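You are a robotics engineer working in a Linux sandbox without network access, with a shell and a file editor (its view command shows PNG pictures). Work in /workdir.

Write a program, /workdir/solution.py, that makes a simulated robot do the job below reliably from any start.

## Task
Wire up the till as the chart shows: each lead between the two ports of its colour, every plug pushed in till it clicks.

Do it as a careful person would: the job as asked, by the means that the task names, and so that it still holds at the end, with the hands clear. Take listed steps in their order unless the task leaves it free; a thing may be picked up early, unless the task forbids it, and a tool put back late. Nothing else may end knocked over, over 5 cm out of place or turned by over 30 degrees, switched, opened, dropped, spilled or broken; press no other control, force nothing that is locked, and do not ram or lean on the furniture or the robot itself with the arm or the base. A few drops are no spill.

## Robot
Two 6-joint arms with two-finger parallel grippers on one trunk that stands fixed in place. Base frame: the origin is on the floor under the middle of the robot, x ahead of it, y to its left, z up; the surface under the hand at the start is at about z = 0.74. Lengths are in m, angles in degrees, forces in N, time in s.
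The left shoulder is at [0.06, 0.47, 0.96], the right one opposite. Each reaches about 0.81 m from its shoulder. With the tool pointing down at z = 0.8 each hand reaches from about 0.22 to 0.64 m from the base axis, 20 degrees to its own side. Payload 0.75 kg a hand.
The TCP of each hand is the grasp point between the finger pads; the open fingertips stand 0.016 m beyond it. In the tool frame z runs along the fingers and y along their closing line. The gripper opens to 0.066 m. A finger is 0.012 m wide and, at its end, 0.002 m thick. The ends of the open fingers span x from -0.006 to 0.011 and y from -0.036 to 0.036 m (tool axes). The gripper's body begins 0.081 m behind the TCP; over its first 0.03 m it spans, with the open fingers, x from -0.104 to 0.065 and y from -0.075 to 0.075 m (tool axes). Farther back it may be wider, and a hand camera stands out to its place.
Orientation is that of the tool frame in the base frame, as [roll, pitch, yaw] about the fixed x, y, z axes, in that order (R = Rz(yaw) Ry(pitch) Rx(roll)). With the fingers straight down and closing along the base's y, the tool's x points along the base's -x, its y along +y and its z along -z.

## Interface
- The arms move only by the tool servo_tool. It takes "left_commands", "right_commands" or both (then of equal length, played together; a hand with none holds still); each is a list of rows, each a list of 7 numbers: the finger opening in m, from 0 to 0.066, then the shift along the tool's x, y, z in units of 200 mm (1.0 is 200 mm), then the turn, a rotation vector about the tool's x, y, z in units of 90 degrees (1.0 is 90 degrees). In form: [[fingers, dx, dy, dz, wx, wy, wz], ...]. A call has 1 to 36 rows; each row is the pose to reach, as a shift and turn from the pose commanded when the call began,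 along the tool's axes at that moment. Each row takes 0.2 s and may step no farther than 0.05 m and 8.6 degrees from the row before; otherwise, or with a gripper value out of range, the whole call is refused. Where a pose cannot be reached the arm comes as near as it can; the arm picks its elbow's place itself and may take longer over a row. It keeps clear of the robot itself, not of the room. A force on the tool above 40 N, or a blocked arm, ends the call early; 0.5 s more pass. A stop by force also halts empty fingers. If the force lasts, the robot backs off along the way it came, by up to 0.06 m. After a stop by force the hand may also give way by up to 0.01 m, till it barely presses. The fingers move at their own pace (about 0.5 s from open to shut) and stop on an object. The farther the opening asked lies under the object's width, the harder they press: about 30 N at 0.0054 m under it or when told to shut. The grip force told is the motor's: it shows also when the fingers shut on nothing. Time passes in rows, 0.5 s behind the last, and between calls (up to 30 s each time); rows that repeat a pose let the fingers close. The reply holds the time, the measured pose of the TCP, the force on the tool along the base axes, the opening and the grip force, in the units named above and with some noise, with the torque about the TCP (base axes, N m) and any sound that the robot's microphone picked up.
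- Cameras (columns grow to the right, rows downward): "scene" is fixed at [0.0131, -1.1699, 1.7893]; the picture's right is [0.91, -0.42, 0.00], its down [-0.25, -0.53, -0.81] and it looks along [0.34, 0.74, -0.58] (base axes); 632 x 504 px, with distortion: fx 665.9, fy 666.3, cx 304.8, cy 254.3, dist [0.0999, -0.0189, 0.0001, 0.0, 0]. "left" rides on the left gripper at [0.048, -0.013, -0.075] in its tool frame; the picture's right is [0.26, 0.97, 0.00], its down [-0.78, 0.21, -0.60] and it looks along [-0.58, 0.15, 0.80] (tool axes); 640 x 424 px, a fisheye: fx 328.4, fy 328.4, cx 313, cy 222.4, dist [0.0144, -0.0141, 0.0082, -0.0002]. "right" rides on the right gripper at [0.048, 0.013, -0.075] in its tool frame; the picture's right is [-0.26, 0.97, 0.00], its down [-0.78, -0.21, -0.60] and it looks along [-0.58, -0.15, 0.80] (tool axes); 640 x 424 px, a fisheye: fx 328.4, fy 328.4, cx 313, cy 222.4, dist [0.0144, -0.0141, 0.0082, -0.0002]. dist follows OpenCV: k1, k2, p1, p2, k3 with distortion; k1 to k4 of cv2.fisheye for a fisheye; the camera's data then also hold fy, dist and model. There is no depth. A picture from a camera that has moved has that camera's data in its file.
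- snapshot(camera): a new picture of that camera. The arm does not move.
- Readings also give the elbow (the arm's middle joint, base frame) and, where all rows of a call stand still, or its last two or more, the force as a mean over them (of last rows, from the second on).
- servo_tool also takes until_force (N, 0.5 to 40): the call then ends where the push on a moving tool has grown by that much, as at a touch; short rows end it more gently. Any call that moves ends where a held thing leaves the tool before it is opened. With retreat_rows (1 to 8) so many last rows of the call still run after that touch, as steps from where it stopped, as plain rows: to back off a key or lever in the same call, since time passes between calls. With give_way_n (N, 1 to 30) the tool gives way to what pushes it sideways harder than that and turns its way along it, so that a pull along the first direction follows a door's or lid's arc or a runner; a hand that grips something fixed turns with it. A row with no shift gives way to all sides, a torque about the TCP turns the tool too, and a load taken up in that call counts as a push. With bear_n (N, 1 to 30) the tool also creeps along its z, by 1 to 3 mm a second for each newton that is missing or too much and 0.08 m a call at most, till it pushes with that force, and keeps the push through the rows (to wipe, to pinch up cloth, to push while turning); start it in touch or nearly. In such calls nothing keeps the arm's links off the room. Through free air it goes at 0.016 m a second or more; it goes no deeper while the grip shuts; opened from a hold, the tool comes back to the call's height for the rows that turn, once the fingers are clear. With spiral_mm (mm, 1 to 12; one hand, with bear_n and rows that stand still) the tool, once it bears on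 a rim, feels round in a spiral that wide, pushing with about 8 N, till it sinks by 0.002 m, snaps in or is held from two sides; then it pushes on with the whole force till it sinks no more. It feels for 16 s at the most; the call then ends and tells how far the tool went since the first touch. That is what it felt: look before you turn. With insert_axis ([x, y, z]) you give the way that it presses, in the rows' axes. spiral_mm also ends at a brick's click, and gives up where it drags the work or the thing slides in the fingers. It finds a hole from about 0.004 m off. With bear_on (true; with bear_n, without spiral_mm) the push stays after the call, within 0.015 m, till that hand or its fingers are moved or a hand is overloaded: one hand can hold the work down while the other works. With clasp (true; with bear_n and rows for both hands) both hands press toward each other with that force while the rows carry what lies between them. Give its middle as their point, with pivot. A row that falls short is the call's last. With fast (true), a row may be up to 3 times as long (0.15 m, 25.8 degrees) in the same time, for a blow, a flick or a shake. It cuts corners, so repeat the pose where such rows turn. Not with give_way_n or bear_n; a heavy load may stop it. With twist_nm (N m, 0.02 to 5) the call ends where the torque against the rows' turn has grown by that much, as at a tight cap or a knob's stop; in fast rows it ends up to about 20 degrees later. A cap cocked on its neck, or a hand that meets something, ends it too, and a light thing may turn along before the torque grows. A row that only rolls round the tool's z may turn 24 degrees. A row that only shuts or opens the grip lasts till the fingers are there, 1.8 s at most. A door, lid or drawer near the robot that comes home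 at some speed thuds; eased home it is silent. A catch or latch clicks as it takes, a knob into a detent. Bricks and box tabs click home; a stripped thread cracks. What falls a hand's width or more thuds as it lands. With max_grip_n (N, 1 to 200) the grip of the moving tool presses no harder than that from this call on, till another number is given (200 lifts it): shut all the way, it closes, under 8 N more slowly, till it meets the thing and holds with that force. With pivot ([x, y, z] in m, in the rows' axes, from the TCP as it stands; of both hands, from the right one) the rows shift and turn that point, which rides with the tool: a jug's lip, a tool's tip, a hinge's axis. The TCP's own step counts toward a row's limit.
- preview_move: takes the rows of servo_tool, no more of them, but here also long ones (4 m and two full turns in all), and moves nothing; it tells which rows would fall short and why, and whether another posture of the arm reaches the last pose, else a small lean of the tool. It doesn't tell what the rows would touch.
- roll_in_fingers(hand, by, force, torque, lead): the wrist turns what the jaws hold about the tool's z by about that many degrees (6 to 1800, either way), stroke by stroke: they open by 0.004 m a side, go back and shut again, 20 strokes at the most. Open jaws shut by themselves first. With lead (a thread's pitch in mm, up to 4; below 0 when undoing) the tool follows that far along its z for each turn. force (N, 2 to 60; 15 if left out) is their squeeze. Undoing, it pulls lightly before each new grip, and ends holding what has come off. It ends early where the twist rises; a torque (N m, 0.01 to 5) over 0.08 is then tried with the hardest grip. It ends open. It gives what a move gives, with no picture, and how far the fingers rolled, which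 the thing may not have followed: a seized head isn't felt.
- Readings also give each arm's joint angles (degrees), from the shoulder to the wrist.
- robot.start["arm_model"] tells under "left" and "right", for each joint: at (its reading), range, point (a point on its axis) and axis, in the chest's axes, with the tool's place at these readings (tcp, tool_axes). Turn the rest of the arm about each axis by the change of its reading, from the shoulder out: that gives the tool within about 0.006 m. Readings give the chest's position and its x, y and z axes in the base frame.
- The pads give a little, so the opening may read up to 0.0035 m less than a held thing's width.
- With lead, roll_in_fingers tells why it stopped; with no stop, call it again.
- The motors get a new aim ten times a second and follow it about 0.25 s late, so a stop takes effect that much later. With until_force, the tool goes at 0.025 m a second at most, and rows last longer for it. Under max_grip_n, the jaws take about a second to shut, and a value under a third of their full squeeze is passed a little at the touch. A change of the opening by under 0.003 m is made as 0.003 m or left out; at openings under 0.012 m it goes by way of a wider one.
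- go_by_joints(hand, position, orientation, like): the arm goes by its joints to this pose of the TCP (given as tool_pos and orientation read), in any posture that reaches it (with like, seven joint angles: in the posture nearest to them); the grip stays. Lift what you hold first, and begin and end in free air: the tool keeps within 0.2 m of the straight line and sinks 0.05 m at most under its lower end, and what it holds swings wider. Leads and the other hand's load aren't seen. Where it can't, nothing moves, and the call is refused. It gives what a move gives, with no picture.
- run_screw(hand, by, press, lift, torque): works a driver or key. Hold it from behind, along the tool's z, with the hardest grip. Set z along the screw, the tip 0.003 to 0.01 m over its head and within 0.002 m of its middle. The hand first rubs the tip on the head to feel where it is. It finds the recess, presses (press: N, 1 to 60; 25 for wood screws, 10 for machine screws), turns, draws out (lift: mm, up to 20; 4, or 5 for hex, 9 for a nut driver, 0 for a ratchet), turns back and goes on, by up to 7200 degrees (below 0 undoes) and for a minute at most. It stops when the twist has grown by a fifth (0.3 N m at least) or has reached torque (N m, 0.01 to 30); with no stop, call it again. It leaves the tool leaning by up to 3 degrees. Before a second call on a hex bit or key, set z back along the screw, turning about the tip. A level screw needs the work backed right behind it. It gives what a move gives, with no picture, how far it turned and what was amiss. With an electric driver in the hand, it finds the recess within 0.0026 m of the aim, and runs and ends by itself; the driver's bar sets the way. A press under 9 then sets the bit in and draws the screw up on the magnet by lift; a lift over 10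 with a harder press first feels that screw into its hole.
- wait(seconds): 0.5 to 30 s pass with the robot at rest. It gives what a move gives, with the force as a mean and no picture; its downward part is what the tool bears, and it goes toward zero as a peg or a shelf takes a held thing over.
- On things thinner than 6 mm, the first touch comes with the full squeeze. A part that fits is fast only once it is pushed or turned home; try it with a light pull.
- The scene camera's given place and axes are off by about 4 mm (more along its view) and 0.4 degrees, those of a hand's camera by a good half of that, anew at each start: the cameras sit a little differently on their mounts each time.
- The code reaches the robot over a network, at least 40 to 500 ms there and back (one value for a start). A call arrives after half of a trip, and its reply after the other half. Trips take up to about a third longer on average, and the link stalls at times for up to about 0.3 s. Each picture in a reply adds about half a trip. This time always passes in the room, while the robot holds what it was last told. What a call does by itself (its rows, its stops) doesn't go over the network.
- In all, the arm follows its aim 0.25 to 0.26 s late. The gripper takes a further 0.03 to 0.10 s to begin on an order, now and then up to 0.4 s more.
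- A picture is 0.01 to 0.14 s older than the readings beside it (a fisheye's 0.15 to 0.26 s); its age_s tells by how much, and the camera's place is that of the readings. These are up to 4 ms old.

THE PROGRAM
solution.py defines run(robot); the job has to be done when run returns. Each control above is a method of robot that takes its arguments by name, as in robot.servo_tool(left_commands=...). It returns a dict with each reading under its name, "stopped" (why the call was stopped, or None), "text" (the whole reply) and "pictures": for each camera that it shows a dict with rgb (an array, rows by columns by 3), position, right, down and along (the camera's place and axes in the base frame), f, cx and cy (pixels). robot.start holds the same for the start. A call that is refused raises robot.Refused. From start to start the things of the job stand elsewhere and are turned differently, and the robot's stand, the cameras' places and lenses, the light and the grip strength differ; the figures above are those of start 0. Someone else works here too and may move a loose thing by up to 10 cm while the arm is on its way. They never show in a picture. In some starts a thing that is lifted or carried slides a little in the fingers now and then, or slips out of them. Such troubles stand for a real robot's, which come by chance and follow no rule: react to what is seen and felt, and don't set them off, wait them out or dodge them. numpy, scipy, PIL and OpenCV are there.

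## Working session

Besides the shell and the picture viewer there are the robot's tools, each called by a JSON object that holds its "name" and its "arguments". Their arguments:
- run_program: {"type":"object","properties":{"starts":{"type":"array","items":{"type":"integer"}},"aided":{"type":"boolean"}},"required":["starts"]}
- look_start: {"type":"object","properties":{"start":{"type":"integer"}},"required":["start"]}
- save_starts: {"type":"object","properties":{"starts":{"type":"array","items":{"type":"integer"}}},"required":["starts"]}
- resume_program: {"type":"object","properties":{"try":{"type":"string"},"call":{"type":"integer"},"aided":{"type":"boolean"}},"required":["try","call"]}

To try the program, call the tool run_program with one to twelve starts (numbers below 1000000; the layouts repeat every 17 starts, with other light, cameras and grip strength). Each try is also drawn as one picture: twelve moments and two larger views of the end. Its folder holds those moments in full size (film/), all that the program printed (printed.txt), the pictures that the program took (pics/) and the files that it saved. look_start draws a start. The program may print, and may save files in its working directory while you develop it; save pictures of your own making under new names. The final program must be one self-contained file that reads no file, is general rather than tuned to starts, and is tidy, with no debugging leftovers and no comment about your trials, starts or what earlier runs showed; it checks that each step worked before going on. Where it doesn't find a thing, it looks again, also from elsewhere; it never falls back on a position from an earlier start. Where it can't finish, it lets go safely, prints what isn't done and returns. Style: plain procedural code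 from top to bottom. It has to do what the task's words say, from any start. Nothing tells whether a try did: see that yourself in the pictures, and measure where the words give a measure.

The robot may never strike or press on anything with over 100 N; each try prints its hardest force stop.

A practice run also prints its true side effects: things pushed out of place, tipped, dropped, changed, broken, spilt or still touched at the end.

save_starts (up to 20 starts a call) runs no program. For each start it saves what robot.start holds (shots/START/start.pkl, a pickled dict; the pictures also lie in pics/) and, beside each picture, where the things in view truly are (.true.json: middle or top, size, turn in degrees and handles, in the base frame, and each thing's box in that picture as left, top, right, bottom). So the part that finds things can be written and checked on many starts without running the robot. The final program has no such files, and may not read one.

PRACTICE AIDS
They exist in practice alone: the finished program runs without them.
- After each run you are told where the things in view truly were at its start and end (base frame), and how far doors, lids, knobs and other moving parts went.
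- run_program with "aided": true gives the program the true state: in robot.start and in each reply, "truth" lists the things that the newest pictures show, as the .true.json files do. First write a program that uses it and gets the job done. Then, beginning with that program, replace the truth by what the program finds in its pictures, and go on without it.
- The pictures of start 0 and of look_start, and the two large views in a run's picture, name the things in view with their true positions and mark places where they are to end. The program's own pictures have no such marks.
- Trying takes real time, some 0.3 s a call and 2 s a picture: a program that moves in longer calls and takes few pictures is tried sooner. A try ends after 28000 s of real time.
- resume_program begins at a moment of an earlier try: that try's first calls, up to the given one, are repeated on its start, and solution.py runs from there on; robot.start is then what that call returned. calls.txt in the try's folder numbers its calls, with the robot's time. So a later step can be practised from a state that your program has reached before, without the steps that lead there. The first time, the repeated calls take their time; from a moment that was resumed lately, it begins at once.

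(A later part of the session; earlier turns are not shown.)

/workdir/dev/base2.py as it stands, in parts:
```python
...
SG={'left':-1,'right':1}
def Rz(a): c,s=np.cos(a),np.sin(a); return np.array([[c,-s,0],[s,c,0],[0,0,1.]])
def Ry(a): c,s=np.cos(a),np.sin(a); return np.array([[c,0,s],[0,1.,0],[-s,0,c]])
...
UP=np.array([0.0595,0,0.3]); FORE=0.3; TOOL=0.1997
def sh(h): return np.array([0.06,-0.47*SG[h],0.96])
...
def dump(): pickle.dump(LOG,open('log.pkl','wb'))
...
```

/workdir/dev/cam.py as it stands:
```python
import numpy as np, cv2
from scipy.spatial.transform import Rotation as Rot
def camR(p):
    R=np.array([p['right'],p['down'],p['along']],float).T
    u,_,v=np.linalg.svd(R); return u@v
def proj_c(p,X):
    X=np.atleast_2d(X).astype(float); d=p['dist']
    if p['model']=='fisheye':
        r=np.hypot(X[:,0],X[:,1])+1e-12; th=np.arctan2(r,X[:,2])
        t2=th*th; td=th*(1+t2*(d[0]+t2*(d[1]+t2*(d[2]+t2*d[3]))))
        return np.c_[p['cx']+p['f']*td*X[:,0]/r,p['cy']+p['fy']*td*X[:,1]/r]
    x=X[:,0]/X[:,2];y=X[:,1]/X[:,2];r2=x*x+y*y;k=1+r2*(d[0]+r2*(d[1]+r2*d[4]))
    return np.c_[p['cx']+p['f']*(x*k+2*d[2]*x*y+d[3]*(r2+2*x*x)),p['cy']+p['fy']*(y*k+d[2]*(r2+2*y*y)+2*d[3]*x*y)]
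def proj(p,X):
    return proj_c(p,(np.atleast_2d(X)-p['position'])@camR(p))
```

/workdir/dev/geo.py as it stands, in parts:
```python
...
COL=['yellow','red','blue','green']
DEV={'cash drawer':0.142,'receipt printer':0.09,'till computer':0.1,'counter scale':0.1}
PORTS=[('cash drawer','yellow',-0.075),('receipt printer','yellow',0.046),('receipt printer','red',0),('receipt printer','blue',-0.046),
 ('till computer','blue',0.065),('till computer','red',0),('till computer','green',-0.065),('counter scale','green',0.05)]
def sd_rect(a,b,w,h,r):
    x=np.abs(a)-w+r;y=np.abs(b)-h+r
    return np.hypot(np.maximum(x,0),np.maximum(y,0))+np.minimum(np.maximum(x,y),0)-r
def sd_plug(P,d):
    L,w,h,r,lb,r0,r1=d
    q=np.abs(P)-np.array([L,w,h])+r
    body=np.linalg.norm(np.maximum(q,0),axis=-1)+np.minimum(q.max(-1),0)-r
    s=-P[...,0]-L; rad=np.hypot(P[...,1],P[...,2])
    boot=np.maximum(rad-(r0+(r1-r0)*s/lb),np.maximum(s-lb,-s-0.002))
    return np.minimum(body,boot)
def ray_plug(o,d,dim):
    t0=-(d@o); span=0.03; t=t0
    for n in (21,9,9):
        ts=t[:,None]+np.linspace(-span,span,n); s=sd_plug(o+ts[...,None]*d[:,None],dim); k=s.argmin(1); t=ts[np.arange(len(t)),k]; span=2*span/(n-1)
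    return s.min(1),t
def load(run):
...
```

View /workdir/out/a.png

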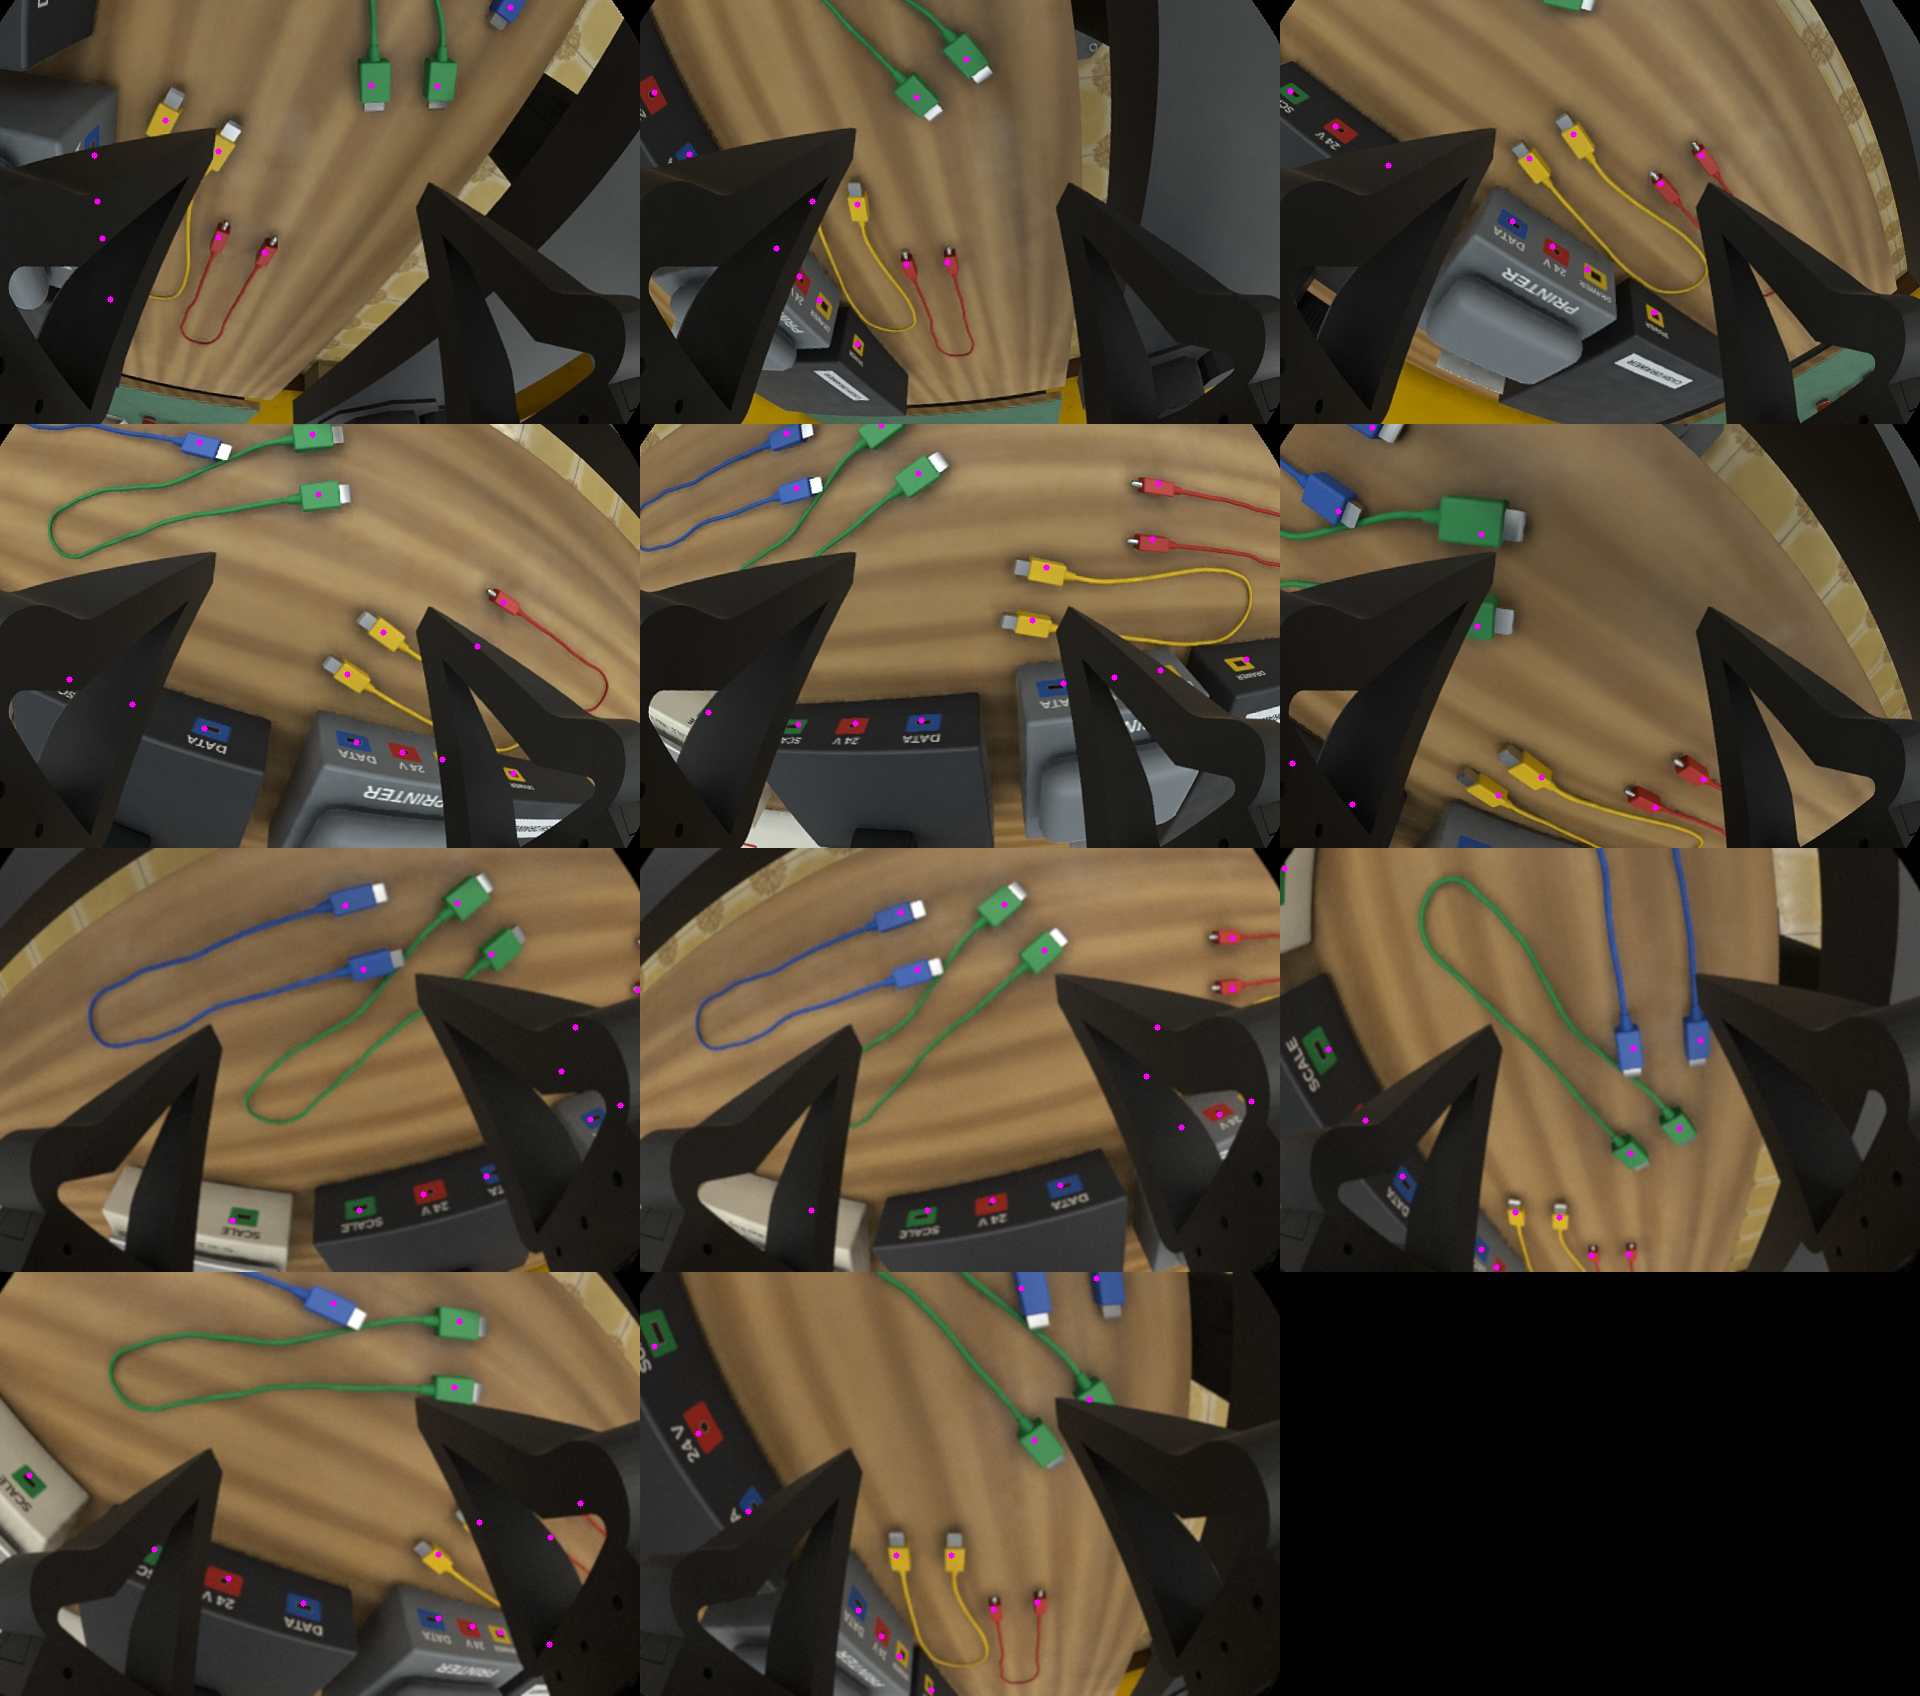

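```bash
cd /workdir; cat > dev/t4.py <<'E'
from geo import *
import os
run=sys.argv[1]
T,V=pickle.load(open(run+'/views.pkl','rb'))
dev={t['name']:t for t in T if t['name'] in DEV}; plugs=[t for t in T if 'plug' in t['name']][:8]
X={};PR={}
def var(k,v,s): X[k]=np.array(v,float); PR[k]=(np.array(v,float),np.broadcast_to(s,np.shape(v)).astype(float))
for i,v in enumerate(V): var(('cam',i),np.zeros(6),[.02]*3+[.1]*3)
for n,t in dev.items():
    a=np.radians(t['yaw']+90); var(('dev',n),[*t['centre'][:2],a],[.0004,.0004,.005])
    var(('dep',n),[DEV[n]],0.005)
for k,(n,c,l) in enumerate(PORTS): var(('port',k),[l,0.785],0.02)
for k,t in enumerate(plugs): var(('plug',k),[*t['centre'][:2],0.7465,np.radians(t['yaw']+90)],[.0004,.0004,.0001,.01])
W={'yellow':0.0085,'red':0.0065,'blue':0.0085,'green':0.0105}
for c in COL:
    var(('pd',c),[0.014,W[c],0.0065,0.0015,0.012,0.004,0.0028,0.0],[.003,.0005,.0005,.001,.002,.001,.001,.003])
    hole={'yellow':(.0065,.0052,.0002),'red':(.0035,.0035,.0034),'blue':(.0068,.003,.0002),'green':(.0075,.003,.0002)}[c]
    var(('td',c),[0.014,0.011,0.002,*hole],[.003,.003,.001,.002,.002,.0003])
for h in('left','right'): var(('bias',h),[0.,0.],0.5)
if os.path.exists('out/dims.pkl'):
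    for k,v in pickle.load(open('out/dims.pkl','rb')).items():
        if k[0] in('pd','td','port','dep'): X[k]=v.copy()
idx={};n=0
for k in X: idx[k]=np.arange(n,n+len(X[k])); n+=len(X[k])
def cam(i,x): v=V[i]; return v['o']+x[:3],Rot.from_rotvec(x[3:]).as_matrix()@v['R1']
def f_port(i,k,D,xc,xd,dep,xp,td,inner=None):
    o,R=cam(i,xc); Rd=Rz(xd[2]); C=np.array([xd[0],xd[1],0])+Rd@[-dep[0],xp[0],xp[1]]
    o=(o-C)@Rd; d=D@R.T@Rd; t=-o[0]/d[:,0]; P=o+t[:,None]*d
    a=sd_rect(P[:,1],P[:,2],*td[:3]); b=-sd_rect(P[:,1],P[:,2],*td[3:])
    if inner is None: inner=np.abs(b)<np.abs(a)
    return np.where(inner,b,a),inner,t,o
def f_plug(i,D,xc,xp,pd,t=None):
    o,R=cam(i,xc); Rp=Rz(xp[3]); o=(o-xp[:3])@Rp-[pd[7],0,0]; d=D@R.T@Rp
    if t is None: return ray_plug(o,d,pd[:7])
    return sd_plug(o+t[:,None]*d,pd[:7]),t
for it,(gate,free) in enumerate([(12,0),(8,0),(6,0),(5,1),(4,1),(3,1),(2,1),(2,1),(1.5,1),(1.5,1),(1.2,1),(1.2,1),(1.2,1),(1.2,1)]):
    H=np.zeros((n,n));g=np.zeros(n);allr=[];cnt=np.zeros(len(V))
    def add(keys,fun,r,scale,i,bi):
        r=r/scale-X[('bias',V[i]['h'])][bi]; cols=[];Js=[];base=fun(*[X[k] for k in keys])
        for a,k in enumerate(keys):
            for j in range(len(X[k])):
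                xs=[X[q].copy() for q in keys]; xs[a][j]+=1e-6; Js.append((fun(*xs)-base)/1e-6/scale); cols.append(idx[k][j])
        Js.append(-np.ones(len(r))); cols.append(idx[('bias',V[i]['h'])][bi])
        Jm=np.array(Js).T; w=np.clip(1-(r/gate)**2,0,1)**2/0.5**2/3
        H[np.ix_(cols,cols)]+=Jm.T@(w[:,None]*Jm); g[cols]+=Jm.T@(w*r); allr.append(r); cnt[i]+=len(r)
    for i,v in enumerate(V):
        xc=X[('cam',i)]; o,R=cam(i,xc)
        for k,(nm,c,l) in enumerate(PORTS):
            e,D,D2=v['E'][c]; keys=[('cam',i),('dev',nm),('dep',nm),('port',k),('td',c)]; xs=[X[q] for q in keys]
            if len(e)<10: continue
            r,inn,t,oo=f_port(i,k,D,*xs); sc=f_port(i,k,D2,*xs,inn)[0]-r
            if oo[0]>-0.25*np.linalg.norm(oo): continue
            ok=(t>0)&(sc>0.6*t/328)&(np.abs(r)<gate*sc)&(np.abs(r)<0.008)
            if ok.sum()<15: continue
            add(keys,lambda *xs:f_port(i,k,D[ok],*xs,inn[ok])[0],r[ok],sc[ok],i,0)
        for k,t in enumerate(plugs):
            c=t['name'].split()[0]; e,D,D2=v['E'][c]; keys=[('cam',i),('plug',k),('pd',c)]; xs=[X[q] for q in keys]
            if len(e)<10: continue
            u=(xs[1][:3]-o)@R; near=np.linalg.norm(np.cross(D,u),axis=1)<0.033; near&=D@u>0
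            if near.sum()<15: continue
            D=D[near];D2=D2[near]; r,tt=f_plug(i,D,*xs); r2=f_plug(i,D2,*xs,tt)[0]; sc=tt/328
            ok=(r2-r>0.6*sc)&(np.abs(r)<gate*sc)
            if ok.sum()<15: continue
            add(keys,lambda *xs:f_plug(i,D[ok],*xs,tt[ok])[0],r[ok],sc[ok],i,1)
    for k in X:
        m,s=PR[k]
        if not free and k[0] in('pd','td','bias'): H[idx[k],idx[k]]+=1e14
        H[idx[k],idx[k]]+=1/s**2; g[idx[k]]+=(X[k]-m)/s**2
    dx=-np.linalg.solve(H,g)
    for k in X: X[k]+=dx[idx[k]]
    a=np.concatenate(allr); print(it,len(a),np.sqrt(np.mean(a**2)).round(3),np.median(np.abs(a)).round(3))
C=np.linalg.inv(H)
for k in X:
    if k[0] in('pd','td','port','dep'): print(k,(X[k]*1000).round(2))
    if k[0]=='bias': print(k,X[k])
pickle.dump(X,open('out/dims.pkl','wb'))
out=[]
for i,v in enumerate(V):
    o,R=cam(i,X[('cam',i)]); out.append(dict(h=v['h'],o=o,R=R,o0=v['o'],R0=v['R'],C=C[np.ix_(idx[('cam',i)],idx[('cam',i)])],n=cnt[i],**{k:{a:b for a,b in v[k].items() if a not in('pictures','truth')} for k in('read','before','prev')},cmd=v['cmd']))
pickle.dump(out,open(run+'/cams.pkl','wb'))
E
rm -f out/dims.pkl; python3 dev/t4.py runs/004_start0 >/dev/null; python3 dev/t4.py runs/004_start0 | tail -24; python3 dev/t4.py runs/004_start7 | tail -24
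```

```text
12 42313 0.377 0.197
13 42301 0.365 0.192
('dep', 'receipt printer') [91.17]
('dep', 'till computer') [102.22]
('dep', 'counter scale') [102.63]
('dep', 'cash drawer') [143.74]
('port', 0) [-85.13 784.7 ]
('port', 1) [ 47.82 784.54]
('port', 2) [ -2.04 784.61]
('port', 3) [-51.81 784.67]
('port', 4) [ 68.36 784.96]
('port', 5) [ -1.14 785.14]
('port', 6) [-70.53 785.16]
('port', 7) [ 54.43 784.81]
('pd', 'yellow') [14.44  8.61  6.68  2.25 21.2   4.43  1.9  -0.37]
('td', 'yellow') [14.86 10.95  4.13  7.25  5.27  0.2 ]
('pd', 'red') [14.66  6.55  6.56  2.49 23.42  4.2   1.95  1.91]
('td', 'red') [14.93 10.93  3.53  3.74  3.89  3.51]
('pd', 'blue') [14.75  8.51  6.6   3.07 20.98  4.25  1.88  0.25]
('td', 'blue') [14.88 10.83  3.57  7.25  3.62  0.19]
('pd', 'green') [14.75 10.41  6.72  2.64 18.59  4.5   1.61  0.04]
('td', 'green') [14.68 10.73  3.62  8.25  3.77  0.19]
('bias', 'left') [ 0.1612 -0.3877]
('bias', 'right') [ 0.3435 -0.471 ]
12 44799 0.362 0.205
13 44727 0.361 0.204
('dep', 'till computer') [104.23]
('dep', 'receipt printer') [93.54]
('dep', 'counter scale') [103.86]
('dep', 'cash drawer') [146.37]
('port', 0) [-88.02 784.08]
('port', 1) [ 48.06 783.55]
('port', 2) [ -1.08 783.56]
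('port', 3) [-50.17 783.56]
('port', 4) [ 72.32 784.06]
('port', 5) [  3.88 784.26]
('port', 6) [-64.68 784.29]
('port', 7) [ 63.4  783.61]
('pd', 'yellow') [14.76  8.59  6.53  2.65 12.8   4.85  2.37 -2.43]
('td', 'yellow') [14.52 10.71  3.78  7.32  5.28  0.2 ]
('pd', 'red') [15.03  6.58  6.56  3.26 22.99  4.09  1.84  0.39]
('td', 'red') [14.62 10.67  3.47  3.69  3.91  3.48]
('pd', 'blue') [14.65  8.49  6.57  3.31 24.14  4.1   1.96  2.22]
('td', 'blue') [14.58 10.66  3.52  7.31  3.76  0.2 ]
('pd', 'green') [14.79 10.28  6.58  3.43 22.04  4.03  2.06  2.33]
('td', 'green') [14.52 10.57  3.73  8.41  3.87  0.2 ]
('bias', 'left') [ 0.2885 -0.4803]
('bias', 'right') [ 0.4141 -0.5674]
```

```bash
cd /workdir; cat > dev/t5.py <<'E'
from geo import *
def fkfull(h,q):
    s=SG[h]; z=np.array([0,0,s*1.]);y=np.array([0,1.,0]); A=[];P=[]
    R=Rz(s*q[0]); A+= [z,R@y];P+=[sh(h),sh(h)]; R=R@Ry(q[1]); p=sh(h)+R@UP; A.append(R@y);P.append(p); R=R@Ry(q[2]); p=p+R[:,2]*FORE
    A.append(R@z);P.append(p); R=R@Rz(s*q[3]); A.append(R@y);P.append(p); R=R@Ry(q[4]); A.append(R@z);P.append(p); R=R@Rz(s*q[5])
    return p+R[:,2]*TOOL,R,np.array(A),np.array(P)
for run in sys.argv[1:]:
  Cs=pickle.load(open(run+'/cams.pkl','rb'))
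  for h in('left','right'):
    print(run,h)
    for c in Cs:
        if c['h']!=h: continue
        q=np.radians(c['before'][h+'_joint angles'])[J]; p,R,A,P=fkfull(h,q)
        Jc=np.vstack([np.cross(A,c['o0']-P).T,A.T]); e=np.r_[c['o']-c['o0'],Rot.from_matrix(c['R']@c['R0'].T).as_rotvec()]
        q0=np.radians(c['prev'][h+'_joint angles'])[J]
        print(np.degrees(q).round(0),'dq',np.degrees(np.linalg.solve(Jc,e)).round(2),'dir',np.sign(q-q0).astype(int),'mm',(e[:3]*1000).round(1),'deg',np.degrees(e[3:]).round(1),'sd',(np.sqrt(np.diag(c['C'])[:3].max())*1000).round(1),int(c['n']))
E
python3 dev/t5.py runs/004_start0 runs/004_start7
```

```text
runs/004_start0 left
[ 57.  55.  32.  -4. 100. 153.] dq [-1.61 -4.35  8.88  4.73 -5.76 -0.65] dir [ 1  1 -1 -1  1  1] mm [ 1.6  7.8 -1.7] deg [-3.6  3.4  0.4] sd 0.6 643
[ 44.  19. 115.  40.  21. -59.] dq [-1.2   0.    0.51  6.64 -1.67 -2.58] dir [-1 -1  1  1 -1 -1] mm [ 4.2 -0.1 -0.3] deg [-2.9  0.9  4.4] sd 0.6 1430
[ 38.   6. 114.   2.  55. -11.] dq [-1.35 -0.2   1.17  4.94 -2.4  -0.93] dir [-1 -1 -1 -1  1  1] mm [-1.8 -2.5 -4.5] deg [-4.2  1.4  3. ] sd 0.6 1121
[ 53.  17.  90.   2.  68. -18.] dq [-1.03 -0.61  1.67  4.57 -2.53 -0.42] dir [ 1  1 -1 -1  1 -1] mm [-3.3 -1.1 -4.6] deg [-3.8  2.6  2. ] sd 0.6 1136
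[ 67.  45.  47.  -7.  93. 128.] dq [-1.69 -2.06  4.33  4.67 -3.47 -0.67] dir [ 1  1 -1 -1  1  1] mm [ 3.8  5.8 -1.1] deg [-2.8  4.   0.8] sd 0.6 791
[62. 17. 88. -0. 77. 46.] dq [-1.42 -0.57  1.63  4.62 -2.37 -0.83] dir [-1 -1  1  1 -1 -1] mm [ 0.3  0.1 -1.2] deg [-3.3  3.3  1.8] sd 0.7 1176
[58. 39. 54. -0. 82.  0.] dq [-1.2  -1.28  2.9   4.57 -3.03 -0.6 ] dir [-1  1 -1 -1  1 -1] mm [-0.3  1.5 -3. ] deg [-3.6  3.1  0.8] sd 0.6 1104
[65. 54. 29. -2. 94. 41.] dq [-1.29 -3.29  7.04  4.43 -5.13 -0.51] dir [ 1  1 -1 -1  1  1] mm [ 2.1  3.2 -1.3] deg [-3.1  3.4  0.1] sd 0.6 1449
[56. 30. 69. -5. 82. 83.] dq [-1.45 -1.2   2.74  4.37 -2.97 -0.69] dir [-1 -1  1 -1 -1  1] mm [ 1.1  3.4 -0.8] deg [-3.6  2.9  1.2] sd 0.7 946
[63. 29. 86.  4. 66. 94.] dq [-1.77 -0.65  1.72  4.85 -2.31 -1.36] dir [ 1 -1  1  1 -1  1] mm [5.3 2.5 1.5] deg [-3.2  3.3  2.6] sd 0.6 1166
[ 40.  10. 104.   1.  71.  12.] dq [-1.47 -0.33  1.2   4.92 -2.18 -1.  ] dir [-1 -1  1 -1  1 -1] mm [-1.  -1.9 -2.7] deg [-4.4  1.9  2.5] sd 0.6 1136
[65. 55. 42. -0. 82. 22.] dq [-1.35 -1.23  2.85  4.62 -2.95 -0.69] dir [ 1  1 -1 -1  1  1] mm [ 2.4  1.3 -0.9] deg [-3.1  3.6  1.2] sd 0.6 1322
[ 52.  55.  29.  10. 104.  58.] dq [-1.41 -3.8   7.93  4.45 -5.51 -1.62] dir [-1  1 -1  1  1  1] mm [2.2 4.9 1.7] deg [-4.2  2.8  0.3] sd 0.6 1062
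[ 47.  42.  68.   8.  68. 113.] dq [-1.74 -0.76  1.95  4.9  -2.39 -1.41] dir [-1 -1  1 -1 -1  1] mm [6.4 5.4 2.4] deg [-4.   2.3  2.3] sd 0.5 1224
[58. 48. 49. -1. 77.  5.] dq [-1.3  -1.11  2.49  4.68 -2.73 -0.67] dir [ 1  1 -1 -1  1 -1] mm [ 1.1  1.4 -1.6] deg [-3.5  3.2  1.2] sd 0.6 1024
[60. 19. 84. -0. 68.  1.] dq [-1.08 -0.58  1.67  4.46 -2.5  -0.45] dir [ 1 -1  1  1 -1 -1] mm [-2.1 -0.8 -3.7] deg [-3.3  3.   1.6] sd 0.7 1222
[53. 41. 54.  3. 90. 29.] dq [-1.39 -1.16  2.66  4.72 -2.89 -0.96] dir [-1  1 -1  1  1  1] mm [ 1.5  2.1 -0.7] deg [-4.  3.  1.] sd 0.6 1355
[ 59.  40.  64.  -2.  86. -14.] dq [-1.18 -1.    2.42  4.73 -2.81 -0.5 ] dir [ 1 -1  1 -1 -1 -1] mm [-1.9  2.  -5. ] deg [-3.6  3.3  1.8] sd 0.6 1147
[59. 31. 70. -6. 80. 81.] dq [-1.42 -1.03  2.53  4.29 -2.87 -0.56] dir [-1 -1  1 -1 -1  1] mm [ 1.5  3.  -1.3] deg [-3.3  3.   1.4] sd 0.6 981
[ 58.  53.  49.  -4.  84. -32.] dq [-1.2  -1.58  3.46  4.8  -3.21 -0.46] dir [-1  1 -1  1  1 -1] mm [-1.5  3.3 -5.3] deg [-3.6  3.4  1.5] sd 0.5 806
[64. 35. 87.  2. 60. 82.] dq [-1.77 -0.26  1.05  4.79 -1.9  -1.21] dir [ 1 -1  1  1 -1  1] mm [6.5 0.7 1.3] deg [-2.8  3.1  3.2] sd 0.6 802
[ 69.  45.  67. -16.  77. 122.] dq [-1.85 -0.91  2.22  4.51 -2.37 -0.6 ] dir [ 1  1 -1 -1  1  1] mm [ 5.6  5.6 -2. ] deg [-2.3  3.9  2.3] sd 0.6 893
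runs/004_start0 right
[38.  9. 96.  0. 72.  4.] dq [-0.15 -0.55  1.39  1.04 -1.49  2.82] dir [ 1  1 -1 -1 -1 -1] mm [-3.5  2.  -3.3] deg [ 1.3  0.2 -3.2] sd 0.8 617
[ 48.  35.  61.   8.  76. 134.] dq [-0.11 -1.46  3.11  0.73 -2.14  2.48] dir [ 1  1 -1  1  1  1] mm [-1.1 -4.2 -2. ] deg [ 0.8  0.7 -2.9] sd 1.0 452
[55. 20. 95.  4. 69. 54.] dq [-0.3  -0.14  0.89  0.86 -1.11  2.69] dir [ 1 -1  1 -1 -1 -1] mm [ 0.5  1.4 -2.7] deg [ 0.5  0.4 -3.4] sd 0.6 977
[ 37.  13. 110.  -6.  70. -27.] dq [ 0.24 -0.38  1.18  1.14 -1.44  3.89] dir [-1 -1  1 -1  1 -1] mm [-7.5  3.3 -4.1] deg [ 0.8 -0.7 -4. ] sd 1.7 223
[ 67.  40.  45.   1.  89. 166.] dq [ 0.94 -3.19  7.39 -0.59 -4.99  3.37] dir [ 1  1 -1  1  1  1] mm [-7.9 -4.4 -7.9] deg [ 0.6 -0.5 -2.6] sd 0.9 532
[ 35.  17. 122.  34.  22. -56.] dq [-0.32  0.09  0.43  2.43 -0.95  1.17] dir [-1 -1  1  1 -1 -1] mm [-1.2  1.2 -1.4] deg [ 1.4  0.9 -3.6] sd 0.6 971
[53. 36. 64. 11. 88. 52.] dq [-0.21 -0.83  2.11  0.74 -1.87  2.36] dir [ 1  1 -1 -1  1  1] mm [-0.6 -0.  -3. ] deg [ 0.3  0.2 -3. ] sd 0.6 1048
[60. 57. 31. -0. 92. 72.] dq [-0.32 -2.42  5.27  0.78 -3.13  2.51] dir [ 1  1 -1 -1  1  1] mm [ 0.7 -1.7 -2.2] deg [ 0.7  0.5 -2.8] sd 0.6 1031
[ 43.  -1. 114.  -8.  74. -50.] dq [-0.01  0.57 -0.21  1.15 -0.22  2.93] dir [-1 -1  1 -1 -1 -1] mm [-3.   3.3 -3.1] deg [ 0.7  0.3 -3.3] sd 1.0 489
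[53. 27. 80. 13. 71. 98.] dq [-0.28 -0.5   1.47  0.86 -1.32  2.44] dir [ 1  1 -1  1 -1  1] mm [ 1.8 -1.4 -2.3] deg [ 0.4  0.8 -3.2] sd 0.6 967
[ 52.  22.  99.  -4.  65. -44.] dq [-0.26  0.14  0.43  1.08 -0.87  2.75] dir [-1 -1  1 -1 -1 -1] mm [-3.3  0.2 -3.8] deg [ 0.8  0.3 -3.5] sd 0.6 989
[61. 30. 76.  6. 75. 79.] dq [-0.29 -0.44  1.43  0.75 -1.29  2.54] dir [ 1  1 -1  1  1  1] mm [ 1.4 -0.4 -2.7] deg [ 0.3  0.6 -3.2] sd 0.6 1108
[ 53.  52.  35.   7.  82. 145.] dq [-0.28 -2.45  5.2   0.88 -2.99  2.18] dir [-1  1 -1  1  1  1] mm [ 0.6 -5.1 -2. ] deg [ 0.7  1.1 -2.7] sd 0.6 638
[ 44.  -1. 118.  -7.  76. -27.] dq [ 0.17  0.3   0.42  1.16 -1.01  3.37] dir [-1 -1  1 -1 -1 -1] mm [-4.6  4.1 -4.7] deg [ 0.7 -0.2 -3.5] sd 1.0 465
[52. 37. 69.  1. 81. 10.] dq [-0.32 -0.37  1.21  0.97 -1.23  2.63] dir [ 1  1 -1  1  1  1] mm [-1.6  0.7 -2.8] deg [ 0.6  0.3 -3.2] sd 0.6 1148
[57. 48. 49.  8. 90. 50.] dq [-0.36 -0.99  2.41  0.86 -1.85  2.26] dir [ 1  1 -1  1  1  1] mm [ 0.4 -0.6 -2.3] deg [ 0.4  0.4 -3. ] sd 0.6 1279
[60. 27. 87.  0. 66.  1.] dq [-0.39 -0.01  0.55  1.01 -0.78  2.55] dir [ 1 -1  1 -1 -1 -1] mm [-1.3  0.9 -2.5] deg [ 0.7  0.7 -3.4] sd 0.6 1199
[ 57.  33.  58.  -2.  97. -15.] dq [-0.09 -0.69  1.9   0.89 -1.64  2.86] dir [-1  1 -1 -1  1 -1] mm [-4.   0.3 -4.4] deg [ 0.7  0.1 -2.9] sd 0.7 1069
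[ 54.  38.  70.  -1.  72. -38.] dq [-0.34 -0.2   0.82  1.07 -0.89  2.58] dir [-1  1  1  1 -1 -1] mm [-2.7 -0.8 -2.9] deg [ 0.8  0.6 -3.2] sd 0.5 1226
[ 31.   3. 111.   1.  64. -12.] dq [ 0.03 -0.2   0.8   0.98 -1.17  3.09] dir [-1 -1  1  1 -1  1] mm [-3.4  3.9 -2.9] deg [ 1.1  0.1 -3.5] sd 0.8 587
[55. 39. 58.  1. 75. -6.] dq [-0.31 -0.91  2.19  0.95 -1.77  2.55] dir [ 1  1 -1 -1  1  1] mm [-2.6 -1.  -3. ] deg [ 1.1  0.8 -3. ] sd 0.7 833
[ 51.   2. 139. -35.  25.  68.] dq [-0.08  0.52  0.03 -0.87 -0.19  4.73] dir [-1 -1  1 -1 -1  1] mm [ 0.8  2.8 -2.2] deg [ 1.2  0.3 -3.7] sd 0.8 517
runs/004_start7 left
[ 59.  50.  42.  -4.  95. 155.] dq [-0.96 -2.23  3.45  3.71 -2.05  2.56] dir [ 1  1 -1 -1  1  1] mm [1.4 5.1 4.7] deg [-2.6  2.4  3.5] sd 1.1 974
[ 46.  16. 119.  40.  19. -58.] dq [-1.56 -1.1   1.16  6.16 -0.31 -0.51] dir [-1 -1  1  1 -1 -1] mm [0.1 3.6 4.2] deg [-2.9  2.6  5.7] sd 1.1 1018
[ 40.   4. 117.   1.  54.  -9.] dq [-1.45 -0.59  0.19  4.4  -0.27  1.47] dir [-1 -1 -1 -1  1  1] mm [-2.2 -2.9  2.7] deg [-3.4  2.   5.2] sd 1.1 674
[ 54.  16.  92.   1.  66. -16.] dq [-1.36 -0.97  1.01  4.12 -0.9   1.73] dir [ 1  1 -1  0  1 -1] mm [-3.1  1.   1.8] deg [-3.   2.8  4.4] sd 1.1 1032
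[62. 16. 88. -0. 76. 46.] dq [-1.24 -1.15  1.37  3.84 -1.28  2.1 ] dir [ 1  1 -1 -1  1  1] mm [-0.7 -0.1  4. ] deg [-2.7  2.8  4.3] sd 1.1 1057
[60. 36. 58. -0. 79.  2.] dq [-1.18 -1.99  2.98  3.82 -1.93  2.13] dir [-1  1 -1 -1  1 -1] mm [-2.7  3.7  3. ] deg [-2.8  3.   3.6] sd 1.1 1217
[66. 52. 34. -2. 92. 42.] dq [-1.26 -4.15  7.25  3.89 -4.08  2.32] dir [ 1  1 -1 -1  1  1] mm [0.5 5.1 5.7] deg [-2.6  3.2  3.1] sd 1.1 1183
[58. 28. 73. -5. 80. 85.] dq [-0.86 -1.88  2.64  3.56 -1.96  2.57] dir [-1 -1  1 -1 -1  1] mm [-1.6  2.2  4.8] deg [-3.1  2.2  3.9] sd 1.1 826
[ 41.   7. 107.   1.  71.  14.] dq [-1.4  -0.48  0.06  4.19 -0.26  1.76] dir [-1 -1  1  1 -1 -1] mm [-0.6 -3.8  3.9] deg [-3.2  1.9  4.9] sd 1.2 648
[66. 53. 46. -1. 81. 23.] dq [-1.41 -2.68  4.2   4.09 -2.47  1.92] dir [ 1  1 -1 -1  1  1] mm [1.  4.  6.4] deg [-2.5  3.3  3.9] sd 1.0 1542
[54. 49. 41. 10. 98. 59.] dq [-1.21 -2.99  5.02  3.66 -3.07  1.76] dir [-1 -1 -1  1  1  1] mm [1.3 4.  6.8] deg [-2.6  2.3  3.4] sd 1.1 1147
[ 49.  38.  75.   8.  65. 115.] dq [-2.08  1.12 -0.96  5.19  1.79  2.36] dir [-1 -1  1 -1 -1  1] mm [12.4  4.6 -2.2] deg [-1.6  5.2  6.2] sd 1.2 384
[60. 45. 55. -1. 74.  7.] dq [-1.35 -2.33  3.51  4.12 -2.14  1.84] dir [ 1  1 -1 -1  1 -1] mm [-1.3  4.6  4.9] deg [-3.   3.2  3.9] sd 1.1 1396
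[62. 18. 85. -1. 68.  2.] dq [-1.28 -1.25  1.51  3.92 -1.19  1.96] dir [ 1 -1  1  1 -1 -1] mm [-2.9  1.9  2.4] deg [-2.8  3.1  4.1] sd 1.1 1128
[55. 38. 59.  2. 87. 31.] dq [-1.21 -1.88  2.74  3.85 -1.9   2.06] dir [-1  1 -1  1  1  1] mm [-0.8  2.3  5. ] deg [-2.9  2.4  3.8] sd 1.1 1043
[ 61.  38.  67.  -2.  85. -13.] dq [-1.29 -0.99  1.06  3.98 -0.85  2.03] dir [ 1  0  1 -1 -1 -1] mm [-1.4  1.5  2.4] deg [-2.5  2.6  4.3] sd 1.1 1264
[61. 29. 73. -7. 79. 82.] dq [-0.97 -1.84  2.49  3.64 -1.83  2.49] dir [ 0 -1  1 -1 -1  1] mm [-0.8  2.4  5.3] deg [-3.   2.4  4. ] sd 1.1 957
[ 60.  50.  54.  -4.  81. -30.] dq [-1.39 -1.41  1.73  4.25 -0.95  1.86] dir [-1  1 -1  1  1 -1] mm [-1.2  4.   2.8] deg [-2.7  3.   4.2] sd 1.1 1412
[64. 35. 87.  2. 60. 83.] dq [-1.38 -1.37  1.26  4.08 -0.81  1.87] dir [ 1 -1  1  1 -1  1] mm [4.9 0.  9. ] deg [-2.3  2.7  5.4] sd 1.1 920
[ 70.  44.  68. -16.  76. 123.] dq [-0.95 -1.58  1.92  3.66 -1.21  2.67] dir [ 1  1 -1 -1  1  1] mm [2.  2.6 5.8] deg [-2.5  2.4  4.6] sd 1.0 929
[ 27.   4. 132.  39.  42. -98.] dq [-1.62 -0.23 -0.18  4.14  0.3   1.4 ] dir [-1 -1  1  1 -1 -1] mm [ 0.8 -0.7  2.8] deg [-2.7  1.8  5.7] sd 1.1 582
[ 68.  46.  35.   6.  96. 120.] dq [-0.84 -5.02  9.24  3.1  -5.47  2.  ] dir [ 1  1 -1 -1  1  1] mm [0.8 7.2 4.2] deg [-2.2  2.7  2.8] sd 1.1 958
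runs/004_start7 right
[ 41.   6. 100.  -0.  71.   7.] dq [-0.02  1.21 -0.15  0.41  0.43 -1.82] dir [ 1  1 -1 -1 -1 -1] mm [ 1.   0.1 -6.1] deg [-0.7  1.3  1.7] sd 1.2 812
[ 51.  32.  68.   7.  73. 136.] dq [-0.99  0.77  0.12  1.23  1.3  -3.06] dir [ 1  1 -1  1  1  1] mm [ 2.3 -5.1 -8.8] deg [-0.9  1.8  2. ] sd 1.2 960
[56. 19. 96.  4. 68. 55.] dq [-1.02  1.04 -0.32  0.55  1.14 -2.98] dir [ 1 -1  1 -1 -1 -1] mm [ 4.5 -5.4 -4.9] deg [-1.   1.5  1.8] sd 1.1 1172
[ 39.  11. 113.  -7.  69. -25.] dq [ 0.4   1.73 -1.43  0.5   1.64 -0.86] dir [-1 -1  1 -1  1 -1] mm [ 1.7  4.5 -2.4] deg [-0.9  1.9  0.8] sd 1.2 582
[ 67.  39.  47.   1.  88. 167.] dq [-0.6  -1.32  4.16  0.39 -1.2  -2.81] dir [ 1  1 -1  1  1  1] mm [  0.2  -7.3 -11.2] deg [-1.4  0.7  2.2] sd 1.3 802
[ 37.  14. 126.  35.  19. -56.] dq [-0.47  1.32 -1.35  0.67  1.75 -2.2 ] dir [-1 -1  1  1 -1 -1] mm [ 4.   0.8 -2.9] deg [-0.3  1.   1.6] sd 1.1 786
[54. 34. 67. 11. 86. 53.] dq [-0.75  0.62  0.19  0.39  0.9  -2.87] dir [ 1  1 -1 -1  1  1] mm [ 3.3 -6.4 -5. ] deg [-0.5  1.3  2.1] sd 1.1 1442
[62. 52. 39. -1. 88. 74.] dq [-0.83  0.1   0.91  0.48  0.84 -2.89] dir [ 1  1 -1 -1  1  1] mm [ 3.7 -8.6 -5.3] deg [-1.4  1.3  2. ] sd 1.1 1129
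[66. 50. 32. -3. 96. 28.] dq [-0.73 -0.55  2.59  0.37 -0.28 -2.79] dir [ 1 -1 -1 -1  1 -1] mm [ 5.  -7.8 -6.9] deg [-1.6  1.   2.1] sd 1.1 1240
[ 45.  -2. 115.  -8.  73. -48.] dq [-0.05  1.96 -0.86  0.6   0.75 -1.69] dir [-1 -1  1 -1 -1 -1] mm [ 3.6  3.4 -5.5] deg [-1.   2.   1.3] sd 1.2 790
[ 54.  26.  82.  12.  69. 100.] dq [-0.81  0.62  0.33  0.62  0.92 -2.93] dir [ 1  1 -1  1 -1  1] mm [ 1.5 -5.7 -6.8] deg [-0.7  1.1  2.1] sd 1.1 1209
[ 54.  20. 101.  -4.  64. -42.] dq [-0.62  1.45 -1.16  0.53  1.58 -2.32] dir [-1 -1  1 -1 -1 -1] mm [ 5.1 -0.7 -3.8] deg [-1.3  1.7  1.3] sd 1.1 1058
[62. 30. 76.  6. 74. 80.] dq [-0.93  0.49  0.52  0.42  0.83 -2.93] dir [ 1  1 -1  1  1  1] mm [ 3.8 -7.5 -6.4] deg [-1.2  1.1  2. ] sd 1.1 1094
[ 55.  46.  46.   7.  77. 146.] dq [-0.94  0.87 -0.36  1.23  1.91 -3.03] dir [-1  1 -1  1  1  1] mm [ 2.8 -5.2 -8.8] deg [-1.3  1.7  2.2] sd 1.2 937
[ 45.  -2. 119.  -7.  75. -26.] dq [ 0.08  2.03 -0.88  0.52  0.67 -1.38] dir [-1 -1  1 -1 -1 -1] mm [ 3.1  3.6 -4.9] deg [-0.9  1.9  1.1] sd 1.2 683
[54. 34. 73.  1. 79. 12.] dq [-0.76  0.94 -0.51  0.5   1.25 -2.66] dir [ 1  1 -1  1  1  1] mm [ 4.8 -5.1 -3.8] deg [-0.8  1.6  1.8] sd 1.1 1359
[58. 46. 54.  8. 87. 50.] dq [-0.81  0.62 -0.05  0.34  1.26 -2.76] dir [ 1  1 -1  1  1  1] mm [ 4.5 -7.2 -4.1] deg [-0.9  1.3  2. ] sd 1.1 1511
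[ 58.  34.  61.  -2.  96. -13.] dq [-0.59  0.83  0.08  0.39  0.74 -2.51] dir [ 0 -1  1 -1  1 -1] mm [ 4.7 -3.7 -5.7] deg [-1.   1.6  1.8] sd 1.1 1182
[ 56.  36.  74.  -2.  71. -36.] dq [-0.75  1.01 -0.81  0.63  1.58 -2.68] dir [-1  1  1  1 -1 -1] mm [ 5.5 -3.8 -3.6] deg [-1.2  1.5  1.7] sd 1.1 1404
[ 33.  -0. 115.   1.  63. -10.] dq [ 0.96  1.15 -0.29 -0.    0.52 -0.15] dir [-1 -1  1  1 -1  1] mm [-1.7  4.5 -4.2] deg [-0.8  1.2  1.1] sd 1.3 497
[57. 36. 64.  0. 73. -4.] dq [-0.67  0.53  0.32  0.53  0.77 -2.65] dir [ 1  1 -1 -1  1  1] mm [ 4.1 -6.  -5.6] deg [-1.3  1.   1.9] sd 1.1 1183
[ 53.   1. 140. -38.  26.  73.] dq [-0.78  2.03 -0.95 -1.56  1.03 -0.17] dir [-1 -1  1 -1 -1  1] mm [ 6.5 -2.9 -6.4] deg [-2.5 -0.   0.2] sd 1.3 604
```

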